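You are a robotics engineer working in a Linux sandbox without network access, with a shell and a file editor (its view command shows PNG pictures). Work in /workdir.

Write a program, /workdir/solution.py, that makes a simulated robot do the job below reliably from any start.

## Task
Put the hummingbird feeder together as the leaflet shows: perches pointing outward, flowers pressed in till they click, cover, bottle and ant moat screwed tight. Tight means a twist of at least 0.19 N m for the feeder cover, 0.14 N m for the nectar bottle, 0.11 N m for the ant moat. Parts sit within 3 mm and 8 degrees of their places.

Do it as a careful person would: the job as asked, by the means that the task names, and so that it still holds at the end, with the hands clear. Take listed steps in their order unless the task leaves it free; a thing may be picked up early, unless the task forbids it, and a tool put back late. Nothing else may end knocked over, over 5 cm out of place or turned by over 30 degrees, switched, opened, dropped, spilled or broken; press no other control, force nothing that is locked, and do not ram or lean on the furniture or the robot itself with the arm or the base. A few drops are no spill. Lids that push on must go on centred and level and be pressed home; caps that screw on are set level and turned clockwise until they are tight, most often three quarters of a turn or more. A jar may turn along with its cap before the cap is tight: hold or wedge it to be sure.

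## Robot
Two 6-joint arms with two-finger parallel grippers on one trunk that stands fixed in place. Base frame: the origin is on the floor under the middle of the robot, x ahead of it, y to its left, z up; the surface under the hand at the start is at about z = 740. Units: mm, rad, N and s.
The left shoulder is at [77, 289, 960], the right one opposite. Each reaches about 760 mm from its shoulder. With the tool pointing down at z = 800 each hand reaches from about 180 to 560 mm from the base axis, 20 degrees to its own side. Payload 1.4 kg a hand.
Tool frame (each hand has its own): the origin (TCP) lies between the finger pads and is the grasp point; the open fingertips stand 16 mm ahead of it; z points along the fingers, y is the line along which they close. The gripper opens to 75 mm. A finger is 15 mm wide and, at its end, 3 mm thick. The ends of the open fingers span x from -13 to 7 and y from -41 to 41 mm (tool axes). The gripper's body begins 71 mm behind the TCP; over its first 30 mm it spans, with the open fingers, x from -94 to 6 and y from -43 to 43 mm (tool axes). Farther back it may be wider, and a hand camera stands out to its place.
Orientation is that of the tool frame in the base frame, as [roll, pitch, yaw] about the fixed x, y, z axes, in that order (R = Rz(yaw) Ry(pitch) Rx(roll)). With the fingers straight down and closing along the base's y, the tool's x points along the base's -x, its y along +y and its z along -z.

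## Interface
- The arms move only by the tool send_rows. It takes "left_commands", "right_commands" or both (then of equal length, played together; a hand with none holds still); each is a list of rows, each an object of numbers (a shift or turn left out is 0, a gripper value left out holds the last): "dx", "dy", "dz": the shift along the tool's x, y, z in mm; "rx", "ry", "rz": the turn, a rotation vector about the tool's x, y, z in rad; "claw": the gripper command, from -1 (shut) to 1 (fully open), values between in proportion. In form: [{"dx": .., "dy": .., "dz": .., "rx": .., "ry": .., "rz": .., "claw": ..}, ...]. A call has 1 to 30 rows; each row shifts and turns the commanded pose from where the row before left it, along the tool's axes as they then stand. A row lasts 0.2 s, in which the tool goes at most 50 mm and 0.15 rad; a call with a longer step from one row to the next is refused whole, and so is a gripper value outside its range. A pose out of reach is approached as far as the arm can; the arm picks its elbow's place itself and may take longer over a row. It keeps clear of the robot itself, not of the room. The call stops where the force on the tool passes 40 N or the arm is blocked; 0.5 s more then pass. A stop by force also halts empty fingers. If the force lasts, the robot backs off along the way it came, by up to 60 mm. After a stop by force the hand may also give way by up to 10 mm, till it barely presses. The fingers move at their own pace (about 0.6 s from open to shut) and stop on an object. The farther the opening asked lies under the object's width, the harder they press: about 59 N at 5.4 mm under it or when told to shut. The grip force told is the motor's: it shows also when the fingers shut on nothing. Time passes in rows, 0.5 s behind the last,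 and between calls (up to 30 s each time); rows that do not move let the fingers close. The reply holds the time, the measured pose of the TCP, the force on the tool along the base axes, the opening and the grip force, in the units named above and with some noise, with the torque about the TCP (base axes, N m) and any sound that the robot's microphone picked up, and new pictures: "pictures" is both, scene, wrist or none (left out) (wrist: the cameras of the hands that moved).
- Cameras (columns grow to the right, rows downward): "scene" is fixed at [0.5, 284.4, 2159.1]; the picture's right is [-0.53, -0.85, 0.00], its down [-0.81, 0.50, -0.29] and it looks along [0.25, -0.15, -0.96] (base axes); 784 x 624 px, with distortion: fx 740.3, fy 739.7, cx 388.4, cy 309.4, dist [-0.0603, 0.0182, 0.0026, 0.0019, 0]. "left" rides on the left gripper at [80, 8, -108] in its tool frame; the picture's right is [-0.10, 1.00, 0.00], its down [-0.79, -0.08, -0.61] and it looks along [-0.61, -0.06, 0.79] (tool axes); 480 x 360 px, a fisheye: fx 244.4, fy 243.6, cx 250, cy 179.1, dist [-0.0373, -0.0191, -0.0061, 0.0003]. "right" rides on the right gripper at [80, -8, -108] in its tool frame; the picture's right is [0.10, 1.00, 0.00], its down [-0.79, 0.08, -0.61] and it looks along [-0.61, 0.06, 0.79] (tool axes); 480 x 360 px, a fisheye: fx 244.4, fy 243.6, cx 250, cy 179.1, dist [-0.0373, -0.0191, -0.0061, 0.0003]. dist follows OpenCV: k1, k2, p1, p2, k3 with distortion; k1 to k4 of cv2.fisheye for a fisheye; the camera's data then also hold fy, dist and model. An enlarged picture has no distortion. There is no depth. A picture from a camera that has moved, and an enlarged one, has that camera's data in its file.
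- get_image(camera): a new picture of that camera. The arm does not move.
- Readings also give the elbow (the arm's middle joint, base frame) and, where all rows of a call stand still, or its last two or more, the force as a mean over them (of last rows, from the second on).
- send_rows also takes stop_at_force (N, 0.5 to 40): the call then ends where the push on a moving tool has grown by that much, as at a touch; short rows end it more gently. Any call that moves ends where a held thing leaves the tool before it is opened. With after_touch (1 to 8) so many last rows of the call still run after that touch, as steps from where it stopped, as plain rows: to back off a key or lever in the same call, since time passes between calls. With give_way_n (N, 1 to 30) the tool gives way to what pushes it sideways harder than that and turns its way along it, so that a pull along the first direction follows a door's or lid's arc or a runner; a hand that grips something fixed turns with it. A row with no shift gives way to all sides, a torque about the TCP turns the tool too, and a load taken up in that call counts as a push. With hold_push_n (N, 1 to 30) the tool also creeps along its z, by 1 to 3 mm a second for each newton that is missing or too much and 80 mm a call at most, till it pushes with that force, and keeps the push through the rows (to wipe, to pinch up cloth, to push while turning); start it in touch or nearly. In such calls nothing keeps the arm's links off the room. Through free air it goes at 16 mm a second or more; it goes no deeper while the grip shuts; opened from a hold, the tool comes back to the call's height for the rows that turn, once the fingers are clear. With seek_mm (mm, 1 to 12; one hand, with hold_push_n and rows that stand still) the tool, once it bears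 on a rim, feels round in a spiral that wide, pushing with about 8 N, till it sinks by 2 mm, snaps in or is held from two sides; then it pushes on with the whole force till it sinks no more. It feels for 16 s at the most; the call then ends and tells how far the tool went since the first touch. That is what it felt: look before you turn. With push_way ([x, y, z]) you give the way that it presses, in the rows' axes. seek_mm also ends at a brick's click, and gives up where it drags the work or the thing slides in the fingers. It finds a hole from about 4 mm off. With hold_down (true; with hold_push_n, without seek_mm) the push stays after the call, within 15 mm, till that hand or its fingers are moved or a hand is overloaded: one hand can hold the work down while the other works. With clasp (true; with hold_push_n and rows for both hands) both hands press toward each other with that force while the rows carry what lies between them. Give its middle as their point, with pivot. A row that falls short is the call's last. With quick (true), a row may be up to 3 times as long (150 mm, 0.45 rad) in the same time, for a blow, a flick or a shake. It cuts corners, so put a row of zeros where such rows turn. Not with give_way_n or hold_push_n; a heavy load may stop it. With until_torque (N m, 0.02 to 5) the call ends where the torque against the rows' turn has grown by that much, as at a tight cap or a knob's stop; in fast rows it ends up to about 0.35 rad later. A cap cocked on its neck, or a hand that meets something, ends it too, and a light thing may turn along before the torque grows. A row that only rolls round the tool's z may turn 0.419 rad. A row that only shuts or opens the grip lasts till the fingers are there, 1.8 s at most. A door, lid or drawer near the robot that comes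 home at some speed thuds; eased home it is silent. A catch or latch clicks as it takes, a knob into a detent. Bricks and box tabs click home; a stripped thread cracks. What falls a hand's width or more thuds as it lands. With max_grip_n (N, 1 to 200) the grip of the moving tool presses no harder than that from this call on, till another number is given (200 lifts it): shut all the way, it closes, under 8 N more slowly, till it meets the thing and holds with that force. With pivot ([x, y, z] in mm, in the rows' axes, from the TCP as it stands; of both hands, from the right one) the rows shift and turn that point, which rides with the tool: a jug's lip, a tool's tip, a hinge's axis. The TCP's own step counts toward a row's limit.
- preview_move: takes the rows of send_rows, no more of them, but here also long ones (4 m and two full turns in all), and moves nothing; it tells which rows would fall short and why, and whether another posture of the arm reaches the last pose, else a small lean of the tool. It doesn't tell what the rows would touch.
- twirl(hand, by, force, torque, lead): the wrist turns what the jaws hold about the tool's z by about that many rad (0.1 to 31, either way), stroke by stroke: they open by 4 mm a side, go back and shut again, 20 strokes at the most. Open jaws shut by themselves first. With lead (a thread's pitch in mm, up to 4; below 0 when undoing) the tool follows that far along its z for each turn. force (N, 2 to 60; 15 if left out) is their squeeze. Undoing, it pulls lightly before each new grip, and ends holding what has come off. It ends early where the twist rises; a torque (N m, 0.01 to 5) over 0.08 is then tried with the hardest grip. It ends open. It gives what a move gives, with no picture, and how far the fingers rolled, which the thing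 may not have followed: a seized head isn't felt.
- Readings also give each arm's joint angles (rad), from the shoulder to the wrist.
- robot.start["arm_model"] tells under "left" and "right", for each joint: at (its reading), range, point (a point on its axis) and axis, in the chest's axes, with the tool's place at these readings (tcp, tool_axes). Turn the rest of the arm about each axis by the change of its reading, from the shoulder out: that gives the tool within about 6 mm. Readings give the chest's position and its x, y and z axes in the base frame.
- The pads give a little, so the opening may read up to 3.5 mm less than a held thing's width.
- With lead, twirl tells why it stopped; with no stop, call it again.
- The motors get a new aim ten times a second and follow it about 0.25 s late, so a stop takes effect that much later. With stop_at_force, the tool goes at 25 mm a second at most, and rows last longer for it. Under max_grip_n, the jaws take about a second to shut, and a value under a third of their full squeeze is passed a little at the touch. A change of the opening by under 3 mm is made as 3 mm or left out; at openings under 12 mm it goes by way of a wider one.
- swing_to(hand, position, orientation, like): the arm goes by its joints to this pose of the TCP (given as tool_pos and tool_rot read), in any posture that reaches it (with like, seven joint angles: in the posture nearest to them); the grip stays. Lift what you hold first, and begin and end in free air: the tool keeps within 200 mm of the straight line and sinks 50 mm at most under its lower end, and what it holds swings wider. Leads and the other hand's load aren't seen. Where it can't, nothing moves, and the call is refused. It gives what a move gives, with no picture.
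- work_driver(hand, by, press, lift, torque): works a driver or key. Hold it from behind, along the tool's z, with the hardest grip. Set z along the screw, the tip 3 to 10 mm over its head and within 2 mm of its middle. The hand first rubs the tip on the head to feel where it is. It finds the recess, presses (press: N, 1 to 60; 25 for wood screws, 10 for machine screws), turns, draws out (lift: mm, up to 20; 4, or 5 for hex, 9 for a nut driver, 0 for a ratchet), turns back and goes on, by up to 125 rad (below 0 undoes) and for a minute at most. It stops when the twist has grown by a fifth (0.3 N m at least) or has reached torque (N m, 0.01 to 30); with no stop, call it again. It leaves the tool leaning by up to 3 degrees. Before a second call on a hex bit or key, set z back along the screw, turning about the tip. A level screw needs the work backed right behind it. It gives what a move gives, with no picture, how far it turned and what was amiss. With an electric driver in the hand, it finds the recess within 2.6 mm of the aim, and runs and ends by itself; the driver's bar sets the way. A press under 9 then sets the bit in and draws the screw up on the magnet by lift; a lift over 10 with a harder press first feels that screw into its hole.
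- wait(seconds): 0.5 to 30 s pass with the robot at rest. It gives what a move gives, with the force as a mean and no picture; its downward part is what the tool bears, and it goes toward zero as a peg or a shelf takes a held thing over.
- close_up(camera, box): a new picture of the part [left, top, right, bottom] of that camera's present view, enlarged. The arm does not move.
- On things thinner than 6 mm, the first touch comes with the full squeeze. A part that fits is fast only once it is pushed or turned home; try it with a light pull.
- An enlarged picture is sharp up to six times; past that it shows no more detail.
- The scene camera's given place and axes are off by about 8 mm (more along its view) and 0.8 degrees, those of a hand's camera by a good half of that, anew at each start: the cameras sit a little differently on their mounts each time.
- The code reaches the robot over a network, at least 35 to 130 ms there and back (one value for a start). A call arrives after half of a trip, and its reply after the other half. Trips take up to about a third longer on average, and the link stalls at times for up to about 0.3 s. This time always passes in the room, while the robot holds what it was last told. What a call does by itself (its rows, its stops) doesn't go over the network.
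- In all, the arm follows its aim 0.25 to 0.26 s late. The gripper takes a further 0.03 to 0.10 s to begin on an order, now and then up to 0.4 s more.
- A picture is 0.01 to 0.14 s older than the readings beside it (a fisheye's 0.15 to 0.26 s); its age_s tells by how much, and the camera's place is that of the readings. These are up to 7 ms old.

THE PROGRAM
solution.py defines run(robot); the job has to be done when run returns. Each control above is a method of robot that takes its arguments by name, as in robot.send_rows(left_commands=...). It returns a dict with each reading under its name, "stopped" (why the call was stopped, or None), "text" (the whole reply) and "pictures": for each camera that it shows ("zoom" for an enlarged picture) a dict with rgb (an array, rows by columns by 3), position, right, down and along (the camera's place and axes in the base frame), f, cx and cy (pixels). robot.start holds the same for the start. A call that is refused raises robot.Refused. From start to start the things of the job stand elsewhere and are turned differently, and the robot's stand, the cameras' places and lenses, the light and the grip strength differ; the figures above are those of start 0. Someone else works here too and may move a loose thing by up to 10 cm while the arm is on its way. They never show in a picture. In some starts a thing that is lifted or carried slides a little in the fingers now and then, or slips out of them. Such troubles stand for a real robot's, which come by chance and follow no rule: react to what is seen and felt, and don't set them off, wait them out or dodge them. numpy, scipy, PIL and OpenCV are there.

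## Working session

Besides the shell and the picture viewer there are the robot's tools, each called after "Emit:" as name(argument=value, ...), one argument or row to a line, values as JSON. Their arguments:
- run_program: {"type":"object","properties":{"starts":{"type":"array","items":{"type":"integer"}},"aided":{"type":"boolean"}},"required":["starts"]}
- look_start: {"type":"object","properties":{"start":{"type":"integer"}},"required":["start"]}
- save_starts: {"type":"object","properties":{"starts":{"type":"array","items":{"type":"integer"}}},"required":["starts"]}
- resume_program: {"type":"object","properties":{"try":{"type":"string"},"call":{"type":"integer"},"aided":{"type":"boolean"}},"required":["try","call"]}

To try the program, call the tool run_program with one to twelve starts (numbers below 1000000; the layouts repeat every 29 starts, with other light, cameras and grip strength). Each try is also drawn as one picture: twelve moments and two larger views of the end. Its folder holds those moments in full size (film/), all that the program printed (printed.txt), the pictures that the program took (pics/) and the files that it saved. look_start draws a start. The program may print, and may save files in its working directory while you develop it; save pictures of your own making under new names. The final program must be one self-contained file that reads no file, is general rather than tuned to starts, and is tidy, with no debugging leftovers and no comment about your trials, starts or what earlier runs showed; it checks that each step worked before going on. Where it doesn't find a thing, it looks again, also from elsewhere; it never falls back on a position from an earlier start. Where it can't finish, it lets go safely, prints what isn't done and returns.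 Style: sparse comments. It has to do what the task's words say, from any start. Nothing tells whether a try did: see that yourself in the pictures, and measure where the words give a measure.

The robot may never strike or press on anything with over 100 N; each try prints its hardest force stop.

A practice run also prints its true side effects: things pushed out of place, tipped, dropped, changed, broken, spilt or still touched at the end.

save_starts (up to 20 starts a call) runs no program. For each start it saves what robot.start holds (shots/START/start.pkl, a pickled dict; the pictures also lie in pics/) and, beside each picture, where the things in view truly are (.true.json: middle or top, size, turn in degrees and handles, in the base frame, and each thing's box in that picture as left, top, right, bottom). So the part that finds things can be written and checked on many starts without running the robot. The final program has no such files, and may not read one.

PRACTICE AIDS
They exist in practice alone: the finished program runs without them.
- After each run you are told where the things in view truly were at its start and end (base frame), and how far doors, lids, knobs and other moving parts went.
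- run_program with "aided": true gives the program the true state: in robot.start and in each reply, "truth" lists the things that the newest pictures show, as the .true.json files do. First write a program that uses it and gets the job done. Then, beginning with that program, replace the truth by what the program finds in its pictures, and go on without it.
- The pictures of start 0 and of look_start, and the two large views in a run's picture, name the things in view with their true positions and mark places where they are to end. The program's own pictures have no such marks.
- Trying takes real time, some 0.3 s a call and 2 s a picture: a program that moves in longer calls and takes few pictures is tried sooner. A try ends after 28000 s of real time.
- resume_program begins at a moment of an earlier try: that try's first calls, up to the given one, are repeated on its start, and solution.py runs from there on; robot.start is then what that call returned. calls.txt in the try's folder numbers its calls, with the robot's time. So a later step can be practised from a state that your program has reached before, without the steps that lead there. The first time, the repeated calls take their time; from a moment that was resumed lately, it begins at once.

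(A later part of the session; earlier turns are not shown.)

View /workdir/runs/059_start430/film.png

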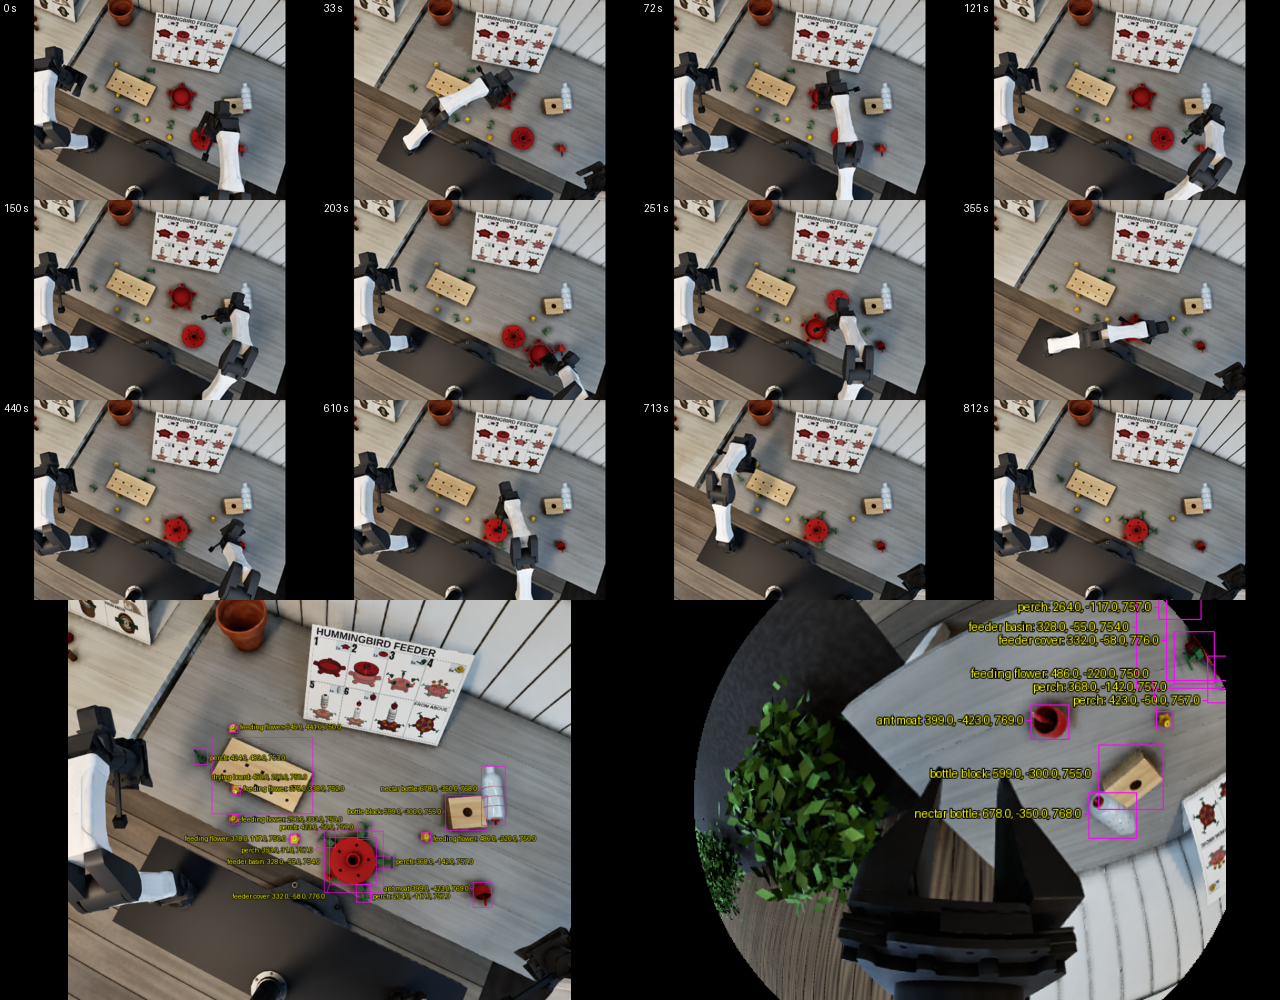

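View /workdir/runs/059_start433/film.png

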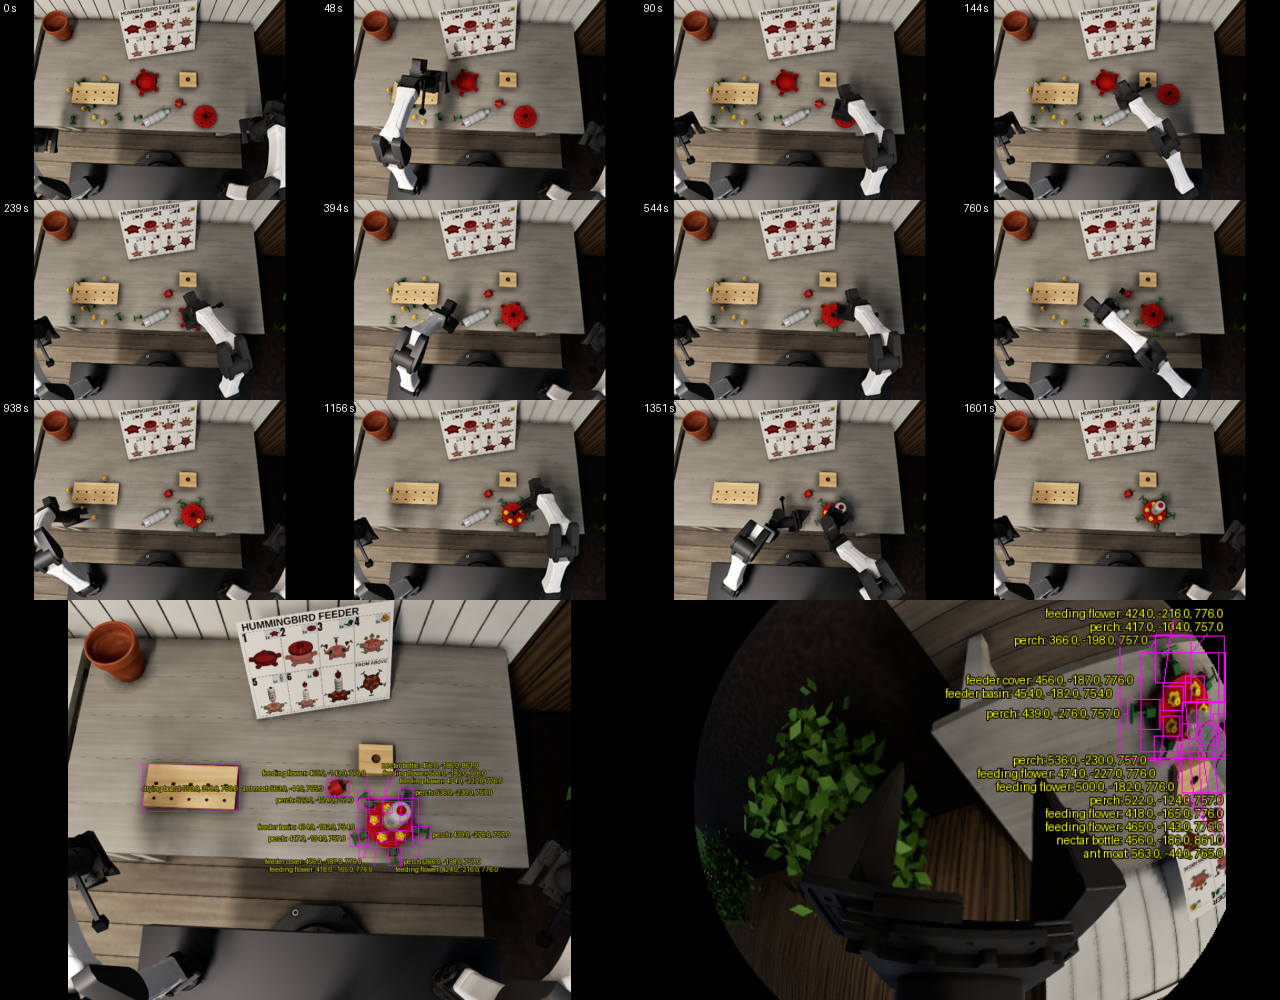

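View /workdir/runs/059_start413/film.png

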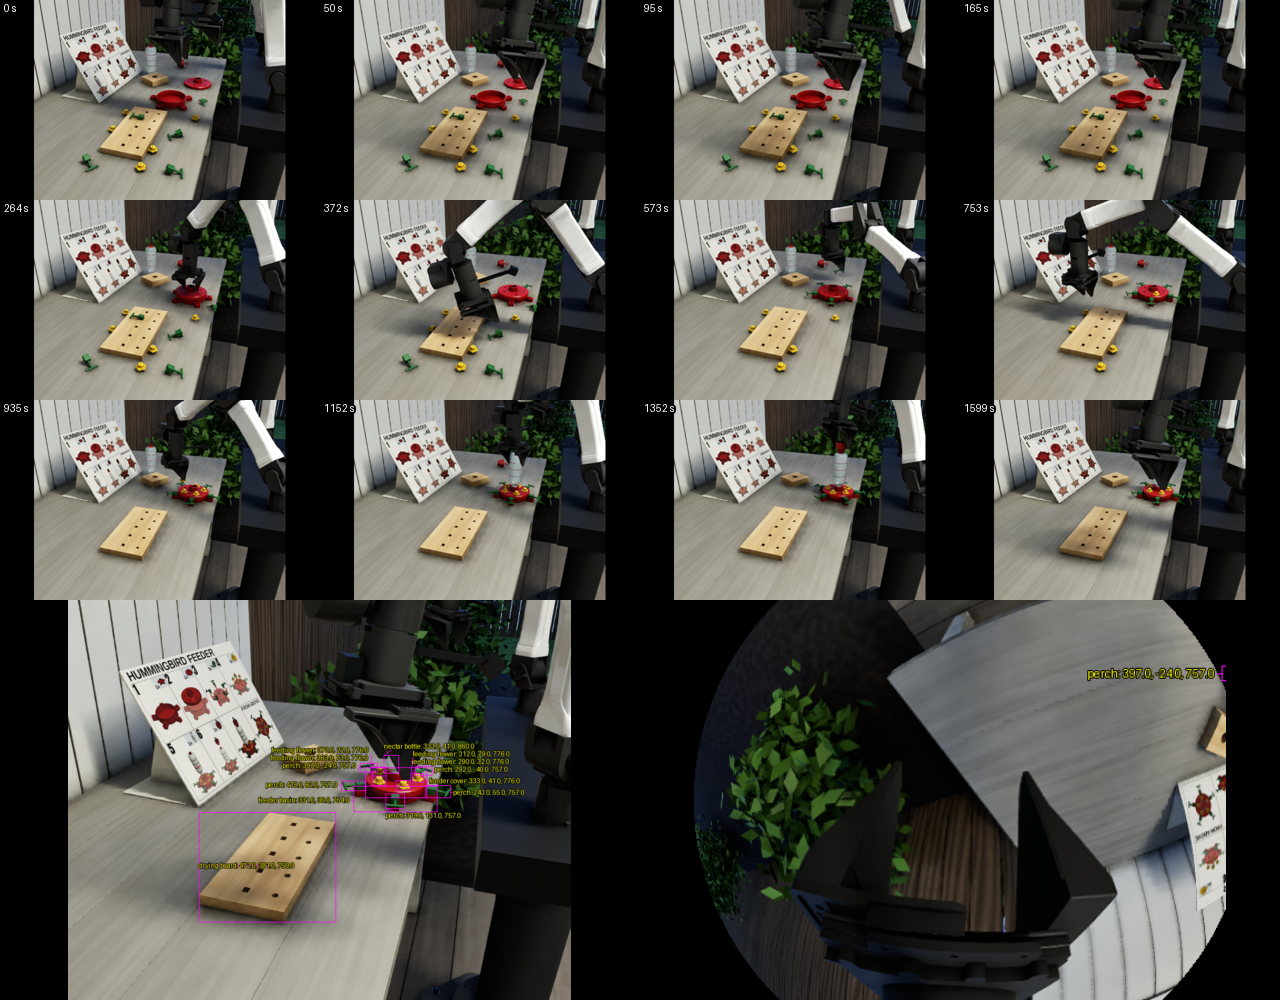

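```bash
cd /workdir/dev; cat src/g_plan.py
```

```text
# ---------------------------------------------------------------- planning

class Grip:
    """A way to hold a shape: tool poses in its frame, one for each turn of it that makes no difference."""

    def __init__(self, poses, width, opening, cost, kind):
        self.poses, self.width, self.opening, self.cost, self.kind = poses, width, opening, cost, kind


def grip_margin(shape, hold, width):
    """By how much the hand may be off before its pads miss the gripped faces or land on wider parts."""
    points = moved(inverse(hold), shape.surface)
    depth, wider = pad_depth(points), abs(points[:, 1]) > width / 2 + 1.3
    if min(piece.distance(points, 5) for piece in gripper(width + 2.5).pieces) < 0.3:
        return -np.inf
    near = ~wider & (depth > -3)
    bites = [depth[near & (out > out[near].max() - 0.4)].max() for out in (points[:, 1], -points[:, 1])]
    return min(min(bites) - 1, -depth[wider & (abs(points[:, 1]) < width / 2 + 10)].max(initial=-9))


def make_grips(shape, spins, *families):
    """Families give kind, frames whose y is the closing line, width, opening, pitches, depths and cost.

    Of the depths, the surest is kept, and the shallowest that will do: it leaves most room at the fingertips.
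    """
    grips = []
    for kind, bases, width, opening, pitches, depths, cost in families:
        for base, pitch in itertools.product(bases, pitches):
            options = []
            for rank, depth in enumerate(depths):
                holds = [base @ turn(Y, 180 - pitch) @ shift(x=aside, z=-depth) for aside in (1.5, -0.5, 3.5)]
                risks = [1.6 * max(2.4 - grip_margin(shape, hold, width), 0) ** 2 + 0.1 * i
                         for i, hold in enumerate(holds)]
                if min(risks) < 5:
                    poses = spins @ holds[np.argmin(risks)]
                    options.append(Grip(poses, width, opening, cost + 0.12 * rank + min(risks), kind))
            grips += dict.fromkeys(sorted(options, key=lambda grip: grip.cost)[:1] + options[-1:])
    return grips


def all_grips():
    round_spins, both = turn(Z, np.arange(0, 360, 20)), turn(Z, np.array([0, 180]))
    circle = range(-180, 180, 10)
    return {
        BASIN: make_grips(BASIN, BASIN.symmetries,
                          ('main', shift(77, 0, 9) @ both, 19.5, 40, range(-30, 51, 10), (10, 13), 0)),
        COVER: make_grips(COVER, round_spins, ('main', [shift(z=22)], 36.8, 56, range(-30, 51, 10), (9, 12), 0)),
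        PERCH: make_grips(PERCH, np.eye(4)[None],
                          ('main', shift(2.5, 0, 7) @ both, 15.6, 31, circle, (11, 13.5), 0),
                          ('rod', [shift(23, 0, 7.88) @ turn(X, roll) @ end for roll in range(0, 360, 15)
                                   for end in both], 5.3, 19, (-15, 0, 20, 40), (11,), 1.5),
                          ('ends', shift(2.5, 0, 7.88) @ both @ turn(Z, 90), 18.6, 34,
                           (-70, -55, -40, -28, 28, 40, 55, 70), (20.8,), 3.0),
                          ('peg', shift(0, 0, 0.8) @ turn(X, np.array([-90, 90])), 25, 40, circle, (11,), 2.0)),
        FLOWER: make_grips(FLOWER, round_spins,
                           ('main', [shift(z=8.3)], 13.6, 29, circle, np.arange(10, 17.0), 0),
                           ('petals', [shift(z=1.2)], 26.5, 42, circle, (8, 10, 12), 1.2)),
        BOTTLE: make_grips(BOTTLE, round_spins,
                           ('main', [shift(z=95)], 55.4, 75, range(-150, 151, 10), (3,), 0),
                           ('main', [shift(z=72), shift(z=120)], 55.4, 75, range(-150, 151, 10), (3,), 0.4),
                           ('neck', [shift(z=11)], 26, 46, range(-150, 151, 10), (8,), 3.0)),
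        MOAT: make_grips(MOAT, round_spins, ('main', [shift(z=24.5)], 44.2, 64, circle, (6, 10), 0)),
    }


# Poses in which a part may be set down between two grips, with their cost.
RESTS = {BASIN: [(way, 0) for way in turns([0], 0, (0, 24, 48))], COVER: [(np.eye(4), 0)],
         PERCH: [(way, 0) for way in turns([PERCH_REST], 30)],
         FLOWER: [(np.eye(4), 0.3)] + [(way, 0) for way in turns([46, 124], 30)]
         + [(way, 1.0) for way in turns([60, 110], 30)],
         BOTTLE: [(way, 0) for way in turns([90], 20)],
         MOAT: [(np.eye(4), 0)] + [(way, 0) for way in turns([90], 30)] + [(way, 1.0) for way in turns([12], 30)]}
HANDLES = {PERCH: (2.5, 0, 7), FLOWER: (0, 0, 5.5), MOAT: (0, 0, 23)}
REGRIP = 5.0


def feeder_radius(thing):
    """How far from the feeder's axis a thing has to lie; the perches pass over the board and come after the cover."""
    return {COVER: 95.0, BOARD: 98.0}.get(thing.shape, 122.0)


class Planner:
    def __init__(self, room):
        self.room, self.grips, self.reserved = room, all_grips(), None
        self.tried, self.shunned = None, []

    def shun(self):
        """Steers later plans away from the tool pose that was tried last."""
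        self.shunned += [self.tried] * bool(self.tried)
        self.tried = None

    def failed(self, arm, poses):
        """How often an arm had a setback at poses much like these."""
        return sum(((poses[..., :3, :3] * tool[:3, :3]).sum((-1, -2)) > 2.8)
                   & (norm(poses[..., :3, 3] - tool[:3, 3]) < 25) for other, tool in self.shunned if other is arm)

    def free_places(self, *without):
        """Grid points over the part of the table that things have stood on, with the free radius at each."""
        axes, low, high = self.room.ground()
        grid = np.stack(np.meshgrid(*(np.arange(a, b, 10) for a, b in zip(low, high))), -1).reshape(-1, 2)
        inside = np.minimum(grid - low, high - grid).min(1)
        points = np.vstack([moved(thing.pose(), thing.shape.surface) for thing in self.room.known(*without)])
        return grid @ axes, cKDTree(points[:, :2]).query(grid @ axes)[0], inside

    def way(self, place):
        """Where the feeder's axis passes on its way to a place: once it has parts, it is slid there."""
        basin = self.room.basin
        return np.linspace(basin.pose()[:2, 3], place, 7)[1 if self.room.parts(basin) else -1:]

    def spots(self, thing):
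        places, free, inside = self.free_places(thing)
        corners = thing.shape.corners
        size = norm(corners[:, :2] if thing.shape in FLAT else corners - thing.shape.centre).max()
        if self.reserved is not None:
            free = np.minimum(free, norm(places - self.way(self.reserved)[:, None]).min(0) - feeder_radius(thing))
        lack = np.maximum(np.maximum(size + 12 - free, (min(size, 45) - inside) / 4), 0)
        reach = [norm(places - arm.shoulder[:2, 3]) for arm in self.room.arms]
        base = 3 * np.clip(size + 55 - free, 0, None) + 0.1 * norm(places - thing.middle()[:2])
        base += np.where(lack < 7, 60 * lack, np.inf)
        wishes = [np.maximum(*reach), norm(places - thing.middle()[:2])]
        wishes += [abs(radius - best) for radius in reach for best in (400, 470)]
        chosen = []
        for wish in wishes:
            cost = base + wish + sum(500 * (norm(places - spot) < 45) for spot in chosen)
            if np.isfinite(cost.min()):
                chosen.append(places[cost.argmin()])
        return chosen

    def rests(self, thing):
        """Poses to set a thing down in, with their costs. A small one may also stay turned as it is."""
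        ways, arm = [(way, TABLE, cost) for way, cost in RESTS[thing.shape]], self.room.holder(thing)
        if thing.shape in HANDLES:
            tips = moved(arm.pose(), gripper(arm.hold.opening).hull)[:, 2].min() if arm else np.inf
            floor = TABLE + np.clip(thing.corners()[:, 2].min() - tips + 3, 0, 12)
            ways += [(turn(Z, yaw) @ thing.pose(), floor, 4.0 if arm else 1.0) for yaw in range(0, 360, 30)]
        return [(thing.shape.resting(way, spot, floor), cost)
                for spot in self.spots(thing) for way, floor, cost in ways]

    def strain(self, arm, poses, opening, floor=TABLE):
        """How awkward tool poses are for an arm's joints, and a guess at their crowding from the surface below."""
        spare = arm.solve(poses)[1]
        lowest = (poses[..., 2, :3] @ gripper(opening).hull.T).min(-1) + poses[..., 2, 3] - floor
        lean = 180 - tilt(poses)
        cost = 9 / np.maximum(spare, 3) + (lean / 50) ** 2 + 2.5 * self.failed(arm, poses)
        return np.where((spare > 3) & (lowest > 1.5), cost, np.inf), 4 / np.clip(lowest, 1.5, 3.2)

    @staticmethod
    def slant(shape, poses):
        """The cost of fitting: seen from above, a large part hides its seat; a leaning hand skids with a small one."""
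        if shape in (BOTTLE, MOAT):
            return np.clip(12 * poses[..., 2, 0] - 1, 0, 4)
        view = np.degrees(np.arcsin(-poses[..., 2, :3] @ (-0.6, 0, 0.8)))
        return (np.clip(168 - tilt(poses), 0, None) / 10) ** 2 + (np.clip(48 - view, 0, None) / 11) ** 2

    def crowding(self, arm, tool, opening, obstacles):
        """The cost of what stands near a grip and its approach."""
        if min(arm.solve(shift(z=25) @ tool)[1], arm.solve(tool @ shift(z=-45))[1]) < 1.5:
            return np.inf
        spare = np.inf
        for back in (0, 20, 45):
            spare = min(spare, self.room.clearance(arm, tool @ shift(z=-back), opening, obstacles))
            if spare < -0.5:
                return np.inf
        return 4.0 / spare if spare > 1 else 12 - 8 * spare

    def pinches(self, arm, thing):
        """Grips that take a part as it lies, however it may turn in the fingers. They only serve to set it down."""
        handle, usual = moved(thing.pose(), HANDLES[thing.shape]), self.grips[thing.shape][0].poses
        heading = np.degrees(np.arctan2(*(handle - arm.shoulder[:3, 3])[1::-1]))
        draws = np.random.default_rng(0).uniform((-55, 0, -118, -1, 9), (55, 62, 118, 4, 15), (20000, 5))
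        yaw, lean, roll, aside, depth = draws.T
        tools = pointing_down(handle, heading + yaw, lean, roll)
        tools[..., 3] += aside[:, None] * tools[..., 0] - depth[:, None] * tools[..., 2]
        for hold in inverse(thing.pose()) @ tools[self.strain(arm, tools, 24)[0] < np.inf][:700]:
            points = moved(inverse(hold), thing.shape.surface)
            points = points[pad_depth(points) > -1.5]
            first, second = (points[side > side.max() - 1].mean(0) for side in (points[:, 1], -points[:, 1]))
            width = np.ptp(points[:, 1])
            skew = norm((first - second)[::2]) / width
            if skew < 0.6 and pad_depth(np.array([first, second])).min() > 1.5:
                poses = usual @ inverse(usual[0]) @ hold @ shift(y=(first + second)[1] / 2)
                yield arm, Grip(poses, width, width + 10, 4 + 8 * skew + width / 6, 'rough')

    def drag(self, thing, way):
        """The best arm, grip and tool pose to shift a thing over the table."""
        options = []
        for arm, grip in itertools.product(self.room.arms, self.grips[thing.shape]):
            tools = thing.pose() @ grip.poses
            costs = self.strain(arm, np.array([tools, way @ tools]), grip.opening)[0].sum(0) + grip.cost
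            options += [(cost, arm, grip, tool) for cost, tool in zip(costs, tools) if cost < np.inf]
        obstacles = {arm: self.room.obstacles(arm, thing, parked=True) for arm in self.room.arms}
        for _, arm, grip, tool in sorted(options, key=lambda option: option[0]):
            if self.crowding(arm, tool, grip.opening, obstacles[arm]) < 2:
                return arm, grip, tool
        raise Setback(f'no way was found to shift the {thing.shape.name}')

    def plan(self, thing, goals):
        moves = self.cheapest(thing, goals)[1]
        if not moves:
            raise Setback(f'no way was found to take the {thing.shape.name} to its place')
        return moves

    def cheapest(self, thing, goals):
        """The cost and the chain of moves (arm, grip, tool poses to take and to leave it, whether at a goal)."""
        holds = [(arm, grip) for arm in self.room.arms for grip in self.grips[thing.shape]]
        best = self.chain(thing, holds, [], goals)
        if best[0] > 2 * REGRIP + 2:
            best = min(best, self.chain(thing, holds, self.rests(thing), goals), key=lambda result: result[0])
        if best[0] > 2 * REGRIP + 12 and thing.shape in HANDLES and not thing.parent:
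            holds += [hold for arm in self.room.arms for hold in self.pinches(arm, thing)]
            best = min(best, self.chain(thing, holds, self.rests(thing), goals), key=lambda result: result[0])
        return best

    def chain(self, thing, holds, rests, goals):
        holder = self.room.holder(thing)
        if holder:
            used = holder.hold
            poses = used.poses @ inverse(used.poses[0]) @ inverse(thing.local)
            holds = holds + [(holder, Grip(poses, used.width, used.opening, used.cost, used.kind))]
        places = np.array([thing.pose()] + [pose for pose, _ in rests] + [pose for pose, _ in goals])
        tolls = np.array([0] + [cost for _, cost in rests + goals])
        first_goal = len(places) - len(goals)
        seats = norm(places[:, :2, 3] - self.room.basin.pose()[:2, 3]) < 80 * (thing is not self.room.basin)
        seats[:first_goal] = False
        floors = np.where(seats, np.minimum(places[:, 2, 3] - 1, TABLE + 35), TABLE)[:, None]
        costs, guesses = np.stack([self.strain(arm, places[:, None] @ grip.poses, grip.opening, floors)
                                   for arm, grip in holds], 2)
        costs += guesses + [[grip.cost / 2] for _, grip in holds]
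        if thing.shape not in FLAT:
            costs[seats] += np.stack([self.slant(thing.shape, places[seats, None] @ grip.poses)
                                      for _, grip in holds], 1)
        costs[first_goal:, [grip.kind == 'rough' for _, grip in holds]] = np.inf
        if holder:
            costs[0] = np.inf
            costs[0, -1] = 0
        obstacles = {arm: self.room.obstacles(arm, thing, parked=True) for arm in self.room.arms}
        checked, best = set(), costs.min(2)
        for _ in range(1500 if goals else 0):
            steps = self.shortest(best, tolls, first_goal, bool(holder))
            if steps is None:
                break
            total, steps = steps
            visits = [(place, hold, costs[place, hold].argmin())
                      for start, hold, end in steps for place in (start, end)]
            fresh = [visit for visit in visits[bool(holder):] if visit not in checked]
            if not fresh:
                tools = [places[place] @ holds[hold][1].poses[spin] for place, hold, spin in visits]
                return total, [(*holds[hold], tools[2 * i], tools[2 * i + 1], end >= first_goal)
                               for i, (_, hold, end) in enumerate(steps)]
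            for place, hold, spin in fresh:
                arm, grip = holds[hold]
                checked.add((place, hold, spin))
                crowding = max(self.crowding(arm, places[place] @ grip.poses[spin], opening, obstacles[arm])
                               for opening in (grip.opening, grip.width)[:1 + seats[place]])
                costs[place, hold, spin] += crowding - guesses[place, hold, spin]
                best[place, hold] = costs[place, hold].min()
        return np.inf, None

    @staticmethod
    def shortest(costs, tolls, first_goal, held):
        """Cheapest run of (place, hold, place) from place 0 to a goal."""
        reached, layers, result = np.r_[0, np.full(len(costs) - 1, np.inf)], [], None
        for depth in range(4 if first_goal > 1 else 1):
            taking = reached[:first_goal, None] + costs[:first_goal]
            if held and depth:
                taking[:, -1] = np.inf
            leaving = taking.min(0) + costs
            reached = leaving.min(1) + tolls + REGRIP
            reached[0] = np.inf
            layers.append((taking.argmin(0), leaving.argmin(1)))
            end = first_goal + reached[first_goal:].argmin()
            if reached[end] < (result[0] if result else np.inf):
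                result = reached[end], []
                for starts, holds in layers[::-1]:
                    result[1].insert(0, (starts[holds[end]], holds[end], end))
                    end = starts[holds[end]]
        return result
```

```bash
cd /workdir/dev; cat src/i_feeder.py
```

```text
# ---------------------------------------------------------------- assembly

# Heights of a part on the one that takes it: at the first touch, at rest, and home.
HEIGHTS = {COVER: (27.4, 24.8, 20.65), PERCH: (LUG_TOP + PEG, LUG_TOP, LUG_TOP),
           FLOWER: (COVER_FACE + STEM, COVER_FACE, COVER_FACE),
           BOTTLE: (SOCKET_TOP, 20.7, 12.3), MOAT: (173.4, 166.8, 162.6)}
PLACES = {PERCH: [turn(Z, angle) @ shift(LUG_RADIUS) for angle in FIFTHS],
          FLOWER: [turn(Z, angle) @ shift(PORT_RADIUS) for angle in FIFTHS]}
SEARCH = [np.eye(4)] * 4 + [shift(*moved(turn(Z, 137 * i), (radius, 0, 0)))
                            for i, radius in enumerate(np.linspace(0.9, 1.7, 5))]
# The push while screwing: under it, the feeder turns on the table only at a twist well over tight.
PUSH = {COVER: 20, BOTTLE: 15, MOAT: 12}
TURN_GRIP = {COVER: (33, 36.8, 55), BOTTLE: (123, 55.4, 75), MOAT: (30.5, 44.2, 64)}


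class Builder(Handler):
    def parent(self, thing):
        room = self.room
        return {COVER: room.basin, PERCH: room.basin, FLOWER: room.cover, BOTTLE: room.cover,
                MOAT: room.bottle}[thing.shape]

    def need(self, *things):
        strayed, self.strayed = self.strayed, []
        self.search([*things, *strayed])
        self.search(things, lenience=0.12)
        for thing in things:
            if not thing.known:
                raise Unfinished(f'a {thing.shape.name} was not found')

    def loose(self):
        room = self.room
        return [thing for thing in room.known(room.basin, room.board, room.block) if thing.parent is None]

    def apart(self, things, places):
        """How far things lie outside the room that the feeder needs at some places."""
        gaps = [cKDTree(moved(thing.pose(), thing.shape.surface)[:, :2]).query(places)[0] - feeder_radius(thing)
                for thing in things if thing.known]
        return np.min([*gaps, np.full(places.shape[:-1], 99.0)], 0)

    def cramped(self):
        """Whether the perches would strike the block if the feeder turned."""
        return self.apart([self.room.block], self.room.basin.pose()[:2, 3]) < -4

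    def site(self):
        """Where to build: one hand must get straight above the tall feeder, and the other must reach its side."""
        room = self.room
        places, _, inside = self.planner.free_places()
        here = room.basin.pose()[:2, 3]
        stay = norm(places - here).argmin()
        places[stay] = here
        ways = self.planner.way(places)
        free = self.apart([room.board, room.block], ways)
        cost = 0.08 * np.clip(35 - free[-1], 0, None) + 0.1 * np.clip(65 - inside, 0, None) + 1.5
        cost[(free[-1] < 0) | (free.min(0) < -12) | (inside < 28)] += 100
        cost[stay] -= 1.5
        if room.parts(room.basin):
            cost += np.minimum(norm(places - here), 1.5) + 0.02 * norm(places - here)
        for thing in self.loose():
            toll = 25.0 if thing in self.troubled and thing.failures > 3 else 3.0 if thing is room.bottle else 1.0
            cost += toll * (self.apart([thing], ways).min(0) < 0)
        totals = []
        for arm in room.arms:
            offsets = places - arm.shoulder[:2, 3]
            tools = turn(Z, np.degrees(np.arctan2(offsets[:, 1], offsets[:, 0])) + [[0], [50]]) @ turn(Y, 174)
            tools[..., :2, 3], tools[..., 2, 3] = places, [[TABLE + 40], [TABLE + 235]]
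            spare = arm.solve(tools)[1].min(0)
            across = norm(places - room.other(arm).shoulder[:2, 3])
            totals.append(cost + 15 / np.maximum(spare, 0.5) + 0.025 * np.clip(across - 450, 0, None)
                          + 100 * (across > 660))
        return places[np.min(totals, 0).argmin()]

    def settle(self):
        """Sees that the basin stands on a good site with room around it."""
        room, basin, planner = self.room, self.room.basin, self.planner

        def in_the_way():
            return [thing for thing in self.loose() if self.apart([thing], planner.way(planner.reserved)).min() < -8]

        self.need(basin)
        if (planner.reserved is None or norm(basin.pose()[:2, 3] - planner.reserved) > 25 or self.cramped()
                or any(thing in self.troubled and thing.failures > 3 for thing in in_the_way())):
            planner.reserved = self.site()
            print('site', planner.reserved, basin.pose()[:2, 3])  # DEV
        place = planner.reserved
        for thing in in_the_way():
            self.empty_hands()
            self.carry(thing)
        if norm(basin.pose()[:2, 3] - place) > (5 if self.cramped() else 25) or basin.parent:
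            self.empty_hands(basin)
            if room.parts(basin):
                self.slide(place)
            else:
                self.carry(basin, [(shift(*place, TABLE) @ turn(Z, yaw), 0) for yaw in range(0, 72, 12)])

    def slide(self, place):
        """Moves the half-built feeder over the table."""
        room, basin = self.room, self.room.basin
        handle = room.bottle if room.bottle.parent is room.cover else room.cover
        arm, grip, tool = self.planner.drag(handle, shift(*(place - basin.pose()[:2, 3])))
        if self.grasp(arm, handle, grip, tool):
            start, goal = arm.pose(), shift(*(place - basin.pose()[:2, 3])) @ arm.pose()
            arm.line(goal, 5.0)
            arm.approach(goal, goal, 3.0, 1)
            arm.grip(grip.opening)
            room.lay(basin, shift(*(arm.pose() - start)[:2, 3]) @ basin.pose(), 4, 8)
            arm.line(arm.pose() @ shift(z=-45))
            self.refind(arm)

    def refind(self, arm):
        """Finds the feeder anew, however it has turned."""
        room, basin = self.room, self.room.basin
        match = room.recognise(room.zoom(arm.camera, basin.corners(), 22), basin, basin.middle())
        print('   refind', self.robot.n, np.round(room.last, 2))  # DEV
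        if not match:
            self.lose(basin)
            raise Setback('the feeder is not where it was')
        room.adopt(arm.camera, basin, match)

    def over(self, thing, seat):
        return inverse(self.parent(thing).pose() @ seat) @ thing.pose()

    def height(self, arm, seat):
        """Of the held part over its seat, allowing for how the arm bends."""
        return self.over(arm.load, seat)[2, 3] + 0.1 * max(arm.lift() - 2, 0)

    def see_seat(self, arm, seat, eyes):
        """Looks at the held part and its seat with the cameras of some arms: whether the seat shows."""
        room, thing = self.room, arm.load
        base = room.bottle if thing is room.moat else room.basin
        around = (self.parent(thing).pose() @ seat)[None, :3, 3], 55 if thing.shape in PLACES else 80
        verdicts = []
        for eye in eyes:
            verdicts.append(room.look(eye, base, *around * (base is room.basin)))
            if eye is not arm:
                room.look(eye, thing)
        if base is room.bottle and True not in verdicts:
            verdicts = [room.look(eye, room.basin) for eye in eyes]
        if False in verdicts and True not in verdicts:
            self.lose(room.basin)
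            raise Setback('the feeder is not where it was')
        return True in verdicts

    def watch(self, arm, seat):
        """Has the other hand look at the held part and its seat from two sides, and stay; gives the arms that see."""
        room, thing, helper = self.room, arm.load, self.room.other(arm)
        outlines = [(45, HEIGHTS[thing.shape][1] - 15), (12, HEIGHTS[thing.shape][0] + 20)]
        points, eyes = moved(self.parent(thing).pose() @ seat, lathe(outlines, 6)), [arm]
        seen = [self.sight(arm, thing)]
        for _ in self.views(2, helper, points, (230, 290, 350, 410), thing, self.parent(thing),
                            leans=range(0, 76, 15), yaws=range(-90, 91, 30), rolls=(-80, -40, 0, 40, 80)):
            eyes = [arm, helper]
            room.look(helper, room.bottle if thing is room.moat else room.basin)
            seen.append(room.look(helper, thing))
        if helper in eyes:
            self.planner.shun()
        return eyes, any(seen)

    def line_up(self, arm, seat, height, eyes):
        """Brings the held part to a height over its seat, looking after each move."""
        room, thing, start, sightings = self.room, arm.load, arm.pose(), []

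        def aim():
            sightings.append(self.see_seat(arm, seat, eyes))
            print('      over', self.robot.n, untwist(inverse(shift(z=height)) @ self.over(thing, seat)))  # DEV
            pose = self.parent(thing).pose() @ seat @ shift(z=height)
            spin = 0 if thing.shape is PERCH else untwist(inverse(pose) @ start @ thing.local)[5]
            return pose @ turn(Z, spin) @ inverse(thing.local)

        self.sight(arm, thing)
        goal = aim()
        outward = (goal[:3, 3] - room.basin.pose()[:3, 3]) * (1, 1, 0) * 0.04 * (thing.shape is PERCH)
        if not alike(goal, arm.pose(), 40) or arm.approach(goal, shift(z=13) @ goal, 0.5, 9, aim, outward) > 4.5:
            raise Setback(f'the {thing.shape.name} could not be lined up')
        if not any(sightings) and not room.track(room.zoom(room.scene, room.basin.corners(), 20), room.basin):
            self.lose(room.basin)
            raise Setback('the feeder does not show')

    def allowance(self, arm, seat, aimed, eyes):
        """Where to aim after a miss: against the drift on the way down and a lone camera's error of distance."""
        thing = arm.load
        self.sight(arm, thing)
        self.see_seat(arm, seat, eyes)
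        place, drift = self.over(thing, seat)[:3, 3], self.over(thing, aimed)[:3, 3] * (1, 1, 0)
        ray = unit(place - (inverse(self.parent(thing).pose() @ seat) @ arm.camera.pose())[:3, 3])
        print('   misjudged', self.robot.n, place - (0, 0, HEIGHTS[thing.shape][0]), drift, ray)  # DEV
        distance = np.clip((place[2] - HEIGHTS[thing.shape][0]) / min(ray[2], -0.5), -4, 4) * (len(eyes) == 1)
        return distance * ray - 0.5 * np.clip(drift, -2.5, 2.5)

    def vacant(self, shape):
        taken = [part.local[:2, 3] for part in self.room.parts(self.room.basin) if part.shape is shape]
        return [place for place in PLACES.get(shape, [np.eye(4)]) if all(norm(place[:2, 3] - at) > 10 for at in taken)]

    def seats(self, thing):
        return [(self.parent(thing).pose() @ place @ shift(z=HEIGHTS[thing.shape][1]), 0)
                for place in self.vacant(thing.shape)]

    def set_in(self, thing):
        """Takes a part to a free place on the feeder and lowers it till it rests there."""
        touch, rest, _ = HEIGHTS[thing.shape]
        arm, tool = self.fetch(thing, self.seats(thing))
        seat = inverse(self.parent(thing).pose()) @ tool @ thing.local @ shift(z=-rest)
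        self.planner.tried = arm, tool
        self.park(self.room.other(arm))
        self.room.travel(arm, shift(z=touch - rest + 18) @ tool)
        errors, eyes = [], [arm]
        watched = (0, 1, 3, 6) if thing.shape in (BOTTLE, MOAT) else (0, 3, 6) if thing.failures > 2 else (2, 5)
        for count, aside in enumerate(SEARCH):
            if count in watched:
                errors, (eyes, seen) = [], self.watch(arm, seat)
                self.planner.tried = arm, tool
                if not seen and thing.failures < 4:
                    self.park(self.room.other(arm))
                    self.empty_hands()
                    raise Setback(f'the {thing.shape.name} does not show in the hand')
            aimed = seat @ shift(*np.mean(errors[-3:] or [(0, 0, 0)], 0)) @ aside
            self.line_up(arm, aimed, touch + 4, eyes)
            if self.lower(arm, aimed):
                self.park(self.room.other(arm))
                return arm, aimed
            if abs(self.height(arm, aimed) - touch) < 3.5:
                errors.append(self.allowance(arm, seat, aimed, eyes))
            arm.go(arm.straight(shift(z=touch + 12 - self.height(arm, aimed)) @ arm.pose()))
        raise Setback(f'the {thing.shape.name} did not go in')

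    def lower(self, arm, seat):
        """Lowers the held part in two steps: whether it has gone into its seat."""
        touch, rest, _ = HEIGHTS[arm.load.shape]
        arm.sounds = ''
        for goal, limit in ((touch - 5.5, touch - 2.6), (rest - 1.5, (touch + rest) / 2)):
            arm.go(arm.straight(shift(z=min(0, goal - self.height(arm, seat))) @ arm.pose(), 2.0))
            print('   down', self.robot.n, self.height(arm, seat).round(1), round(max(limit, rest + 1.3), 1), arm.reply[arm.side + '_wrist_force'], arm.sounds)  # DEV
            if self.height(arm, seat) > max(limit, rest + 1.3) and not arm.sounds:
                arm.push(3, 4)
                print('   nudged', self.robot.n, self.height(arm, seat).round(1), arm.sounds)  # DEV
                if self.height(arm, seat) > max(limit, rest + 1.3) and not arm.sounds:
                    return False
            if arm.sounds:
                break
        return True

    def let_go(self, arm, height):
        """Leaves the held part on the seat that it is nearest to."""
        thing = arm.load
        arm.push(1)
        self.release(arm)
        parent, pose = self.parent(thing), self.over(thing, np.eye(4))
        seat = min(PLACES.get(thing.shape, [np.eye(4)]), key=lambda place: gap(place, pose)[0])
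        rotation = seat if thing.shape is PERCH else levelled(pose)
        thing.hang(parent, parent.pose() @ frame(rotation[:3, :3], seat[:3, 3]) @ shift(z=height),
                   variance(0.5, 0.5, 1, 1, 1, 3))

    def insert(self, thing):
        """Puts in a perch, or a flower, which has to click."""
        arm, seat = self.set_in(thing)
        home = HEIGHTS[thing.shape][2]
        for force in (12, 20, 30, 30) if thing.shape is FLOWER else (8,):
            if not arm.sounds:
                arm.push(force)
        height = self.height(arm, seat)
        print('   pushed', self.robot.n, (height - home).round(1), arm.sounds)  # DEV
        if height > home + (2 if thing.shape is FLOWER else 5) and not arm.sounds:
            raise Setback(f'the {thing.shape.name} did not go home')
        self.let_go(arm, home)
        arm.line(arm.pose() @ shift(z=-40))
        if not self.check(arm, thing):
            raise Setback(f'the {thing.shape.name} does not sit right')

    def check(self, arm, thing):
        """Counts a perch or flower as fitted if it is seen to sit where it belongs."""
        self.sight(arm, self.room.basin)
        seen, parent = self.sight(arm, thing), self.parent(thing)
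        homes = [place @ shift(z=HEIGHTS[thing.shape][2]) for place in PLACES[thing.shape]]
        pose = self.over(thing, np.eye(4))
        home = min(homes, key=lambda home: gap(home, pose)[0])
        distance, angle = gap(home, pose)[0], gap(home, pose)[1] if thing.shape is PERCH else tilt(pose)
        print('   check', thing.shape.name, seen, untwist(inverse(home) @ pose))  # DEV
        if distance > 2.8 or angle > 8 or not seen:
            thing.hang(None, thing.pose(), variance(2, 2, 2, 4, 4, 4))
            return False
        thing.hang(parent, thing.pose(), variance(0.5, 0.5, 1, 1, 1, 3))
        thing.fitted = True
        return True

    def inspect(self, thing):
        """Looks at a perch or flower that seems to be in its place, though it was not seen to go there."""
        self.empty_hands()
        arm = self.nearest_arm(thing.middle())
        views = self.views(2, arm, thing.middle()[None], (190, 240, 300), thing)
        return any(self.check(arm, thing) for _ in views) or self.check(arm, thing)

    def arc(self, arm, thing, lean):
        """The longest run of free tool poses, clockwise round a part, relative to its foot."""
        height, _, opening = TURN_GRIP[thing.shape]
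        ring = turn(Z, -np.arange(0, 360, 7.5)) @ shift(z=height) @ turn(Y, 180 - lean) @ shift(x=1.5)
        tools, obstacles = shift(*thing.pose()[:3, 3]) @ ring, self.room.obstacles(arm, thing, parked=True)
        spare = np.minimum(arm.solve(tools)[1], arm.solve(shift(z=13) @ tools)[1])
        free = [room > 3 and self.room.clearance(arm, tool, opening, obstacles) > 2 for room, tool in zip(spare, tools)]
        stretches = itertools.groupby(range(2 * len(ring)), lambda i: free[i % len(ring)])
        runs = [list(stretch) for good, stretch in stretches if good]
        return ring[np.array(max(runs, key=len, default=[]), int)[:30] % len(ring)]

    def circling(self, thing, ring):
        """The poses of a ring where the part now stands."""
        height = np.array([0, 0, TURN_GRIP[thing.shape][0]])
        return shift(*(moved(thing.pose(), height) - height)) @ ring

    def hover(self, thing):
        """Brings the hand that can turn a part farthest over it: that arm and its ring."""
        arcs = []
        for lean in (0, 12, 24):
            if all(len(ring) < 22 for _, ring in arcs):
                arcs += [(arm, self.arc(arm, thing, lean)) for arm in self.room.arms]
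        arm, ring = max(arcs, key=lambda pair: len(pair[1]))
        if len(ring) < 9:
            self.planner.reserved = None
            raise Setback(f'no hand could turn the {thing.shape.name}')
        self.empty_hands()
        self.park(self.room.other(arm))
        start = self.circling(thing, ring)[0]
        above = self.room.raised(arm, start, 64 if thing.shape is BOTTLE else 34)
        self.room.travel(arm, above, TURN_GRIP[thing.shape][2])
        self.sight(arm, self.room.basin)
        goal = self.room.raised(arm, self.circling(thing, ring)[0], 17)
        if gap(goal, start)[0] > 45:
            raise Setback('the feeder was moved')
        if thing.shape is BOTTLE:
            self.room.travel(arm, self.room.raised(arm, self.circling(thing, ring)[0], 34))
        arm.approach(goal, shift(z=10) @ goal, tries=1)
        return arm, ring

    def stroke(self, arm, thing, ring, angle, push, **limit):
        """Turns a part clockwise while pressing on it: whether the torque ended that, and how far the hand went."""
        room, grip = self.room, Grip(None, *TURN_GRIP[thing.shape][1:], 0, 'main')

        def progress():
            return int(np.argmin([gap(arm.pose(), tool)[1] for tool in ring]))

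        if progress():
            arm.go(shift(z=5) @ self.circling(thing, ring)[progress()::-1])
        self.sight(arm, room.basin)
        if thing is not room.cover:
            room.look(arm, thing)
        path = self.circling(thing, ring)[:int(round(angle / 7.5)) + 1]
        if gap(path[0], arm.pose())[0] > 30:
            raise Setback('the feeder was moved')
        arm.approach(path[0], shift(z=12) @ path[0], 1.0, 3)
        self.close_on(arm, thing, grip)
        held = inverse(arm.pose()) @ thing.pose()
        arm.push(push, 4)
        stopped = arm.follow(arm.pose() @ inverse(path[0]) @ path[1:], rest=0,
                             hold_push_n=push, push_way=arm.down(), **limit)
        torque = arm.reply[arm.side + '_moment'][2]  # DEV
        arm.push(1, 4)
        pose = arm.pose() @ held
        arm.grip(grip.opening)
        if thing.fitted:
            room.basin.local = room.basin.local @ turn(Z, -7.5 * progress())
        self.refind(arm)
        if not thing.fitted:
            pose, parent = inverse(thing.parent.pose()) @ pose, thing.parent
            height = max(pose[2, 3], HEIGHTS[thing.shape][2])
            thing.hang(parent, parent.pose() @ frame(levelled(pose)[:3, :3], (0, 0, height)),
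                       variance(0.4, 0.4, 1.5, 0.5, 0.5, 5))
        print('   stroke', self.robot.n, progress() * 7.5, bool(stopped), 'Mz', torque, 'height', thing.local[2, 3].round(1), room.basin.pose()[:2, 3], arm.sounds)  # DEV
        return bool(stopped), 7.5 * progress()

    def screw(self, thing):
        """Turns a part till the whole feeder, pressed on to the table, turns along."""
        room, push = self.room, PUSH[thing.shape]
        arm, ring = self.hover(thing)
        testing = False
        for _ in range(24):
            if thing is not room.cover and self.cramped() and thing.failures < 4:
                raise Setback('the feeder has come too near the block')
            before = room.basin.pose()
            if testing:
                stopped, _ = self.stroke(arm, thing, ring, 30, push)
            else:
                stopped, _ = self.stroke(arm, thing, ring, 360, push, until_torque=push / 70)
            slip = (10 - untwist(inverse(before) @ room.basin.pose())[5]) % 72 - 10
            print('   slip', slip.round(1))  # DEV
            if testing and slip > 9:
                break
            testing = stopped or slip > 8
        else:
            raise Setback(f'the {thing.shape.name} does not get tight')
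        if thing is room.cover:
            room.turned(room.zoom(arm.camera, thing.corners(), 8), thing)
        else:
            room.look(arm, thing)
        print('   tight', self.robot.n, untwist(thing.local))  # DEV
        if thing.local[2, 3] > HEIGHTS[thing.shape][2] + 2.8 and thing.failures < 5:
            self.stroke(arm, thing, ring[::-1], 360, push)
            raise Setback(f'the {thing.shape.name} jammed before it was home')
        thing.fitted = True

    def present(self, thing):
        """Turns the feeder if that brings a vacant place for a part into much easier reach."""
        room, basin = self.room, self.room.basin
        stand, costs = basin.local, {}
        for angle in (0, 35, 70, 110, 150, 190, 240, 290, 330):
            toll = 4.5 * bool(angle) + angle / 150
            if min(costs.values(), default=np.inf) > toll + 2 * REGRIP:
                basin.local = stand @ turn(Z, -angle)
                costs[angle] = toll + self.planner.cheapest(thing, self.seats(thing))[0]
        basin.local, angle = stand, min(costs, key=costs.get)
        print('   present', angle, np.round(list(costs.values()), 1))  # DEV
        if angle:
            arm, ring = self.hover(room.cover)
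            for _ in range(4):
                if angle > 12:
                    angle -= self.stroke(arm, room.cover, ring, angle, 4)[1]

    def fit(self):
        """Fits the next part, going on from wherever an earlier attempt ended."""
        room, waiting = self.room, self.unfitted()
        thing = min((part for part in waiting if part.shape is waiting[0].shape),
                    key=lambda part: (not part.parent, part.failures + 1.5 * (not part.known),
                                      norm(part.middle() - room.basin.middle())))
        thing.failures += 1
        self.need(room.basin, thing)
        placed = thing.parent is self.parent(thing)
        if thing.shape in PLACES:
            placed = placed or any(gap(seat, thing.pose())[0] < 8 for seat, _ in self.seats(thing))
            if not room.holder(thing) and placed and self.inspect(thing):
                return
        self.settle()
        if thing.parent is not self.parent(thing):
            self.empty_hands(thing)
            if thing.shape in PLACES:
                if not room.holder(thing):
                    self.present(thing)
                return self.insert(thing)
            arm, seat = self.set_in(thing)
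            arm.push(8)
            self.let_go(arm, self.height(arm, seat))
            arm.line(arm.pose() @ shift(z=-12 if tilt(arm.pose()) > 165 else -45))
        self.screw(thing)

    def review(self):
        """Looks the feeder over from both sides, and closely at any perch or flower that seems to be missing."""
        room, basin = self.room, self.room.basin
        self.need(basin)
        verdicts = {part: [] for part in room.parts(basin) if part.shape in PLACES}
        for arm in room.arms:
            for _ in self.views(1, arm, moved(basin.pose(), [(0, 0, 85)]), (300, 370), *room.parts(basin)):
                self.refind(arm)
                picture = room.zoom(arm.camera, basin.corners(), 35)
                for part in verdicts:
                    verdicts[part].append(room.track(picture, part) or room.look(arm, part))
                self.park(arm)
        print('   review', [(part.shape.name, seen, untwist(part.local)[2:5].round(1)) for part, seen in verdicts.items()])  # DEV
        for part, seen in verdicts.items():
            if False in seen and True not in seen:
                self.examine(part)

    def unfitted(self):
        return [thing for shape in HEIGHTS for thing in self.room.things if thing.shape is shape and not thing.fitted]

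    def build(self):
        self.attempt(self.survey)
        ck.save(self)  # DEV
        self.assemble()

    def assemble(self):
        for _ in range(3):
            while self.unfitted():
                self.attempt(self.fit)
                ck.save(self)  # DEV
            self.attempt(self.review)
            if not self.unfitted():
                return self.attempt(self.park, *self.room.arms)
        raise Unfinished('parts keep coming off')


def run(robot):
    builder = Builder(robot)
    try:
        builder.build()
        print('The feeder is put together.')
    except Exception as error:
        if not isinstance(error, Unfinished): raise  # DEV
        builder.give_up()
        left = ', '.join(thing.shape.name for thing in builder.unfitted())
        print(f'Not finished: {error}. Not fitted: {left or "nothing"}.')
```

```bash
cd /workdir/dev; cat > zs.py <<'E'
import sys, cv2, numpy as np, glob
run,a,b=sys.argv[1],int(sys.argv[2]),int(sys.argv[3]); w=int(sys.argv[4]) if len(sys.argv)>4 else 260; step=int(sys.argv[5]) if len(sys.argv)>5 else 1
t=[]
for f in sorted(glob.glob(f'/workdir/runs/{run}/pics/*.png'),key=lambda f:int(f.split('/')[-1].split('_')[0])):
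    n=int(f.split('/')[-1].split('_')[0])
    if a<=n<=b:
        i=cv2.resize(cv2.imread(f),(w,w*3//4),interpolation=cv2.INTER_AREA)
        cv2.putText(i,str(n),(4,18),0,0.6,(0,255,255),2); t.append(i)
t=t[::step]; k=1320//w
while len(t)%k: t.append(np.zeros_like(t[0]))
cv2.imwrite('/workdir/pics/m.png',np.vstack([np.hstack(t[i:i+k]) for i in range(0,len(t),k)]))
E
awk '$2>610' ../runs/059_start430/calls.txt | awk '{printf "%s:%s:%s  ", $1,$2,substr($4,1,2)}'; ls ../runs/059_start430/pics | tail -3; python zs.py 059_start430 340 430
```

```text
342:610.3:cl  343:616.3:se  344:619.8:se  345:619.9:cl  346:622.5:se  347:622.6:cl  348:624.9:se  349:627.2:se  350:629.4:se  351:630.5:se  352:632.1:se  353:632.2:cl  354:639.2:se  355:642.1:se  356:642.2:cl  357:643.8:cl  358:646.2:se  359:646.3:cl  360:648.8:se  361:648.9:cl  362:651.3:se  363:651.5:cl  364:653.9:se  365:654.0:cl  366:656.5:se  367:658.5:se  368:660.4:se  369:662.2:se  370:663.2:se  371:665.1:se  372:665.2:cl  373:665.5:cl  374:676.6:se  375:676.8:cl  376:680.7:se  377:680.9:cl  378:683.2:se  379:690.8:se  380:690.9:cl  381:696.0:se  382:696.1:cl  383:698.5:se  384:707.5:se  385:707.6:cl  386:712.6:se  387:712.7:cl  388:715.1:se  389:725.0:se  390:725.2:cl  391:730.1:se  392:730.3:cl  393:732.7:se  394:743.1:se  395:743.2:cl  396:747.2:se  397:747.3:cl  398:749.9:se  399:759.5:se  400:759.7:cl  401:764.6:se  402:764.8:cl  403:767.1:se  404:778.2:se  405:778.3:cl  406:783.3:se  407:783.5:cl  408:786.1:se  409:797.1:se  410:797.2:cl  411:802.2:se  412:802.4:cl  413:805.0:se  414:806.8:se  415:811.9:se  458_zoom.png
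461_zoom.json
461_zoom.png
```

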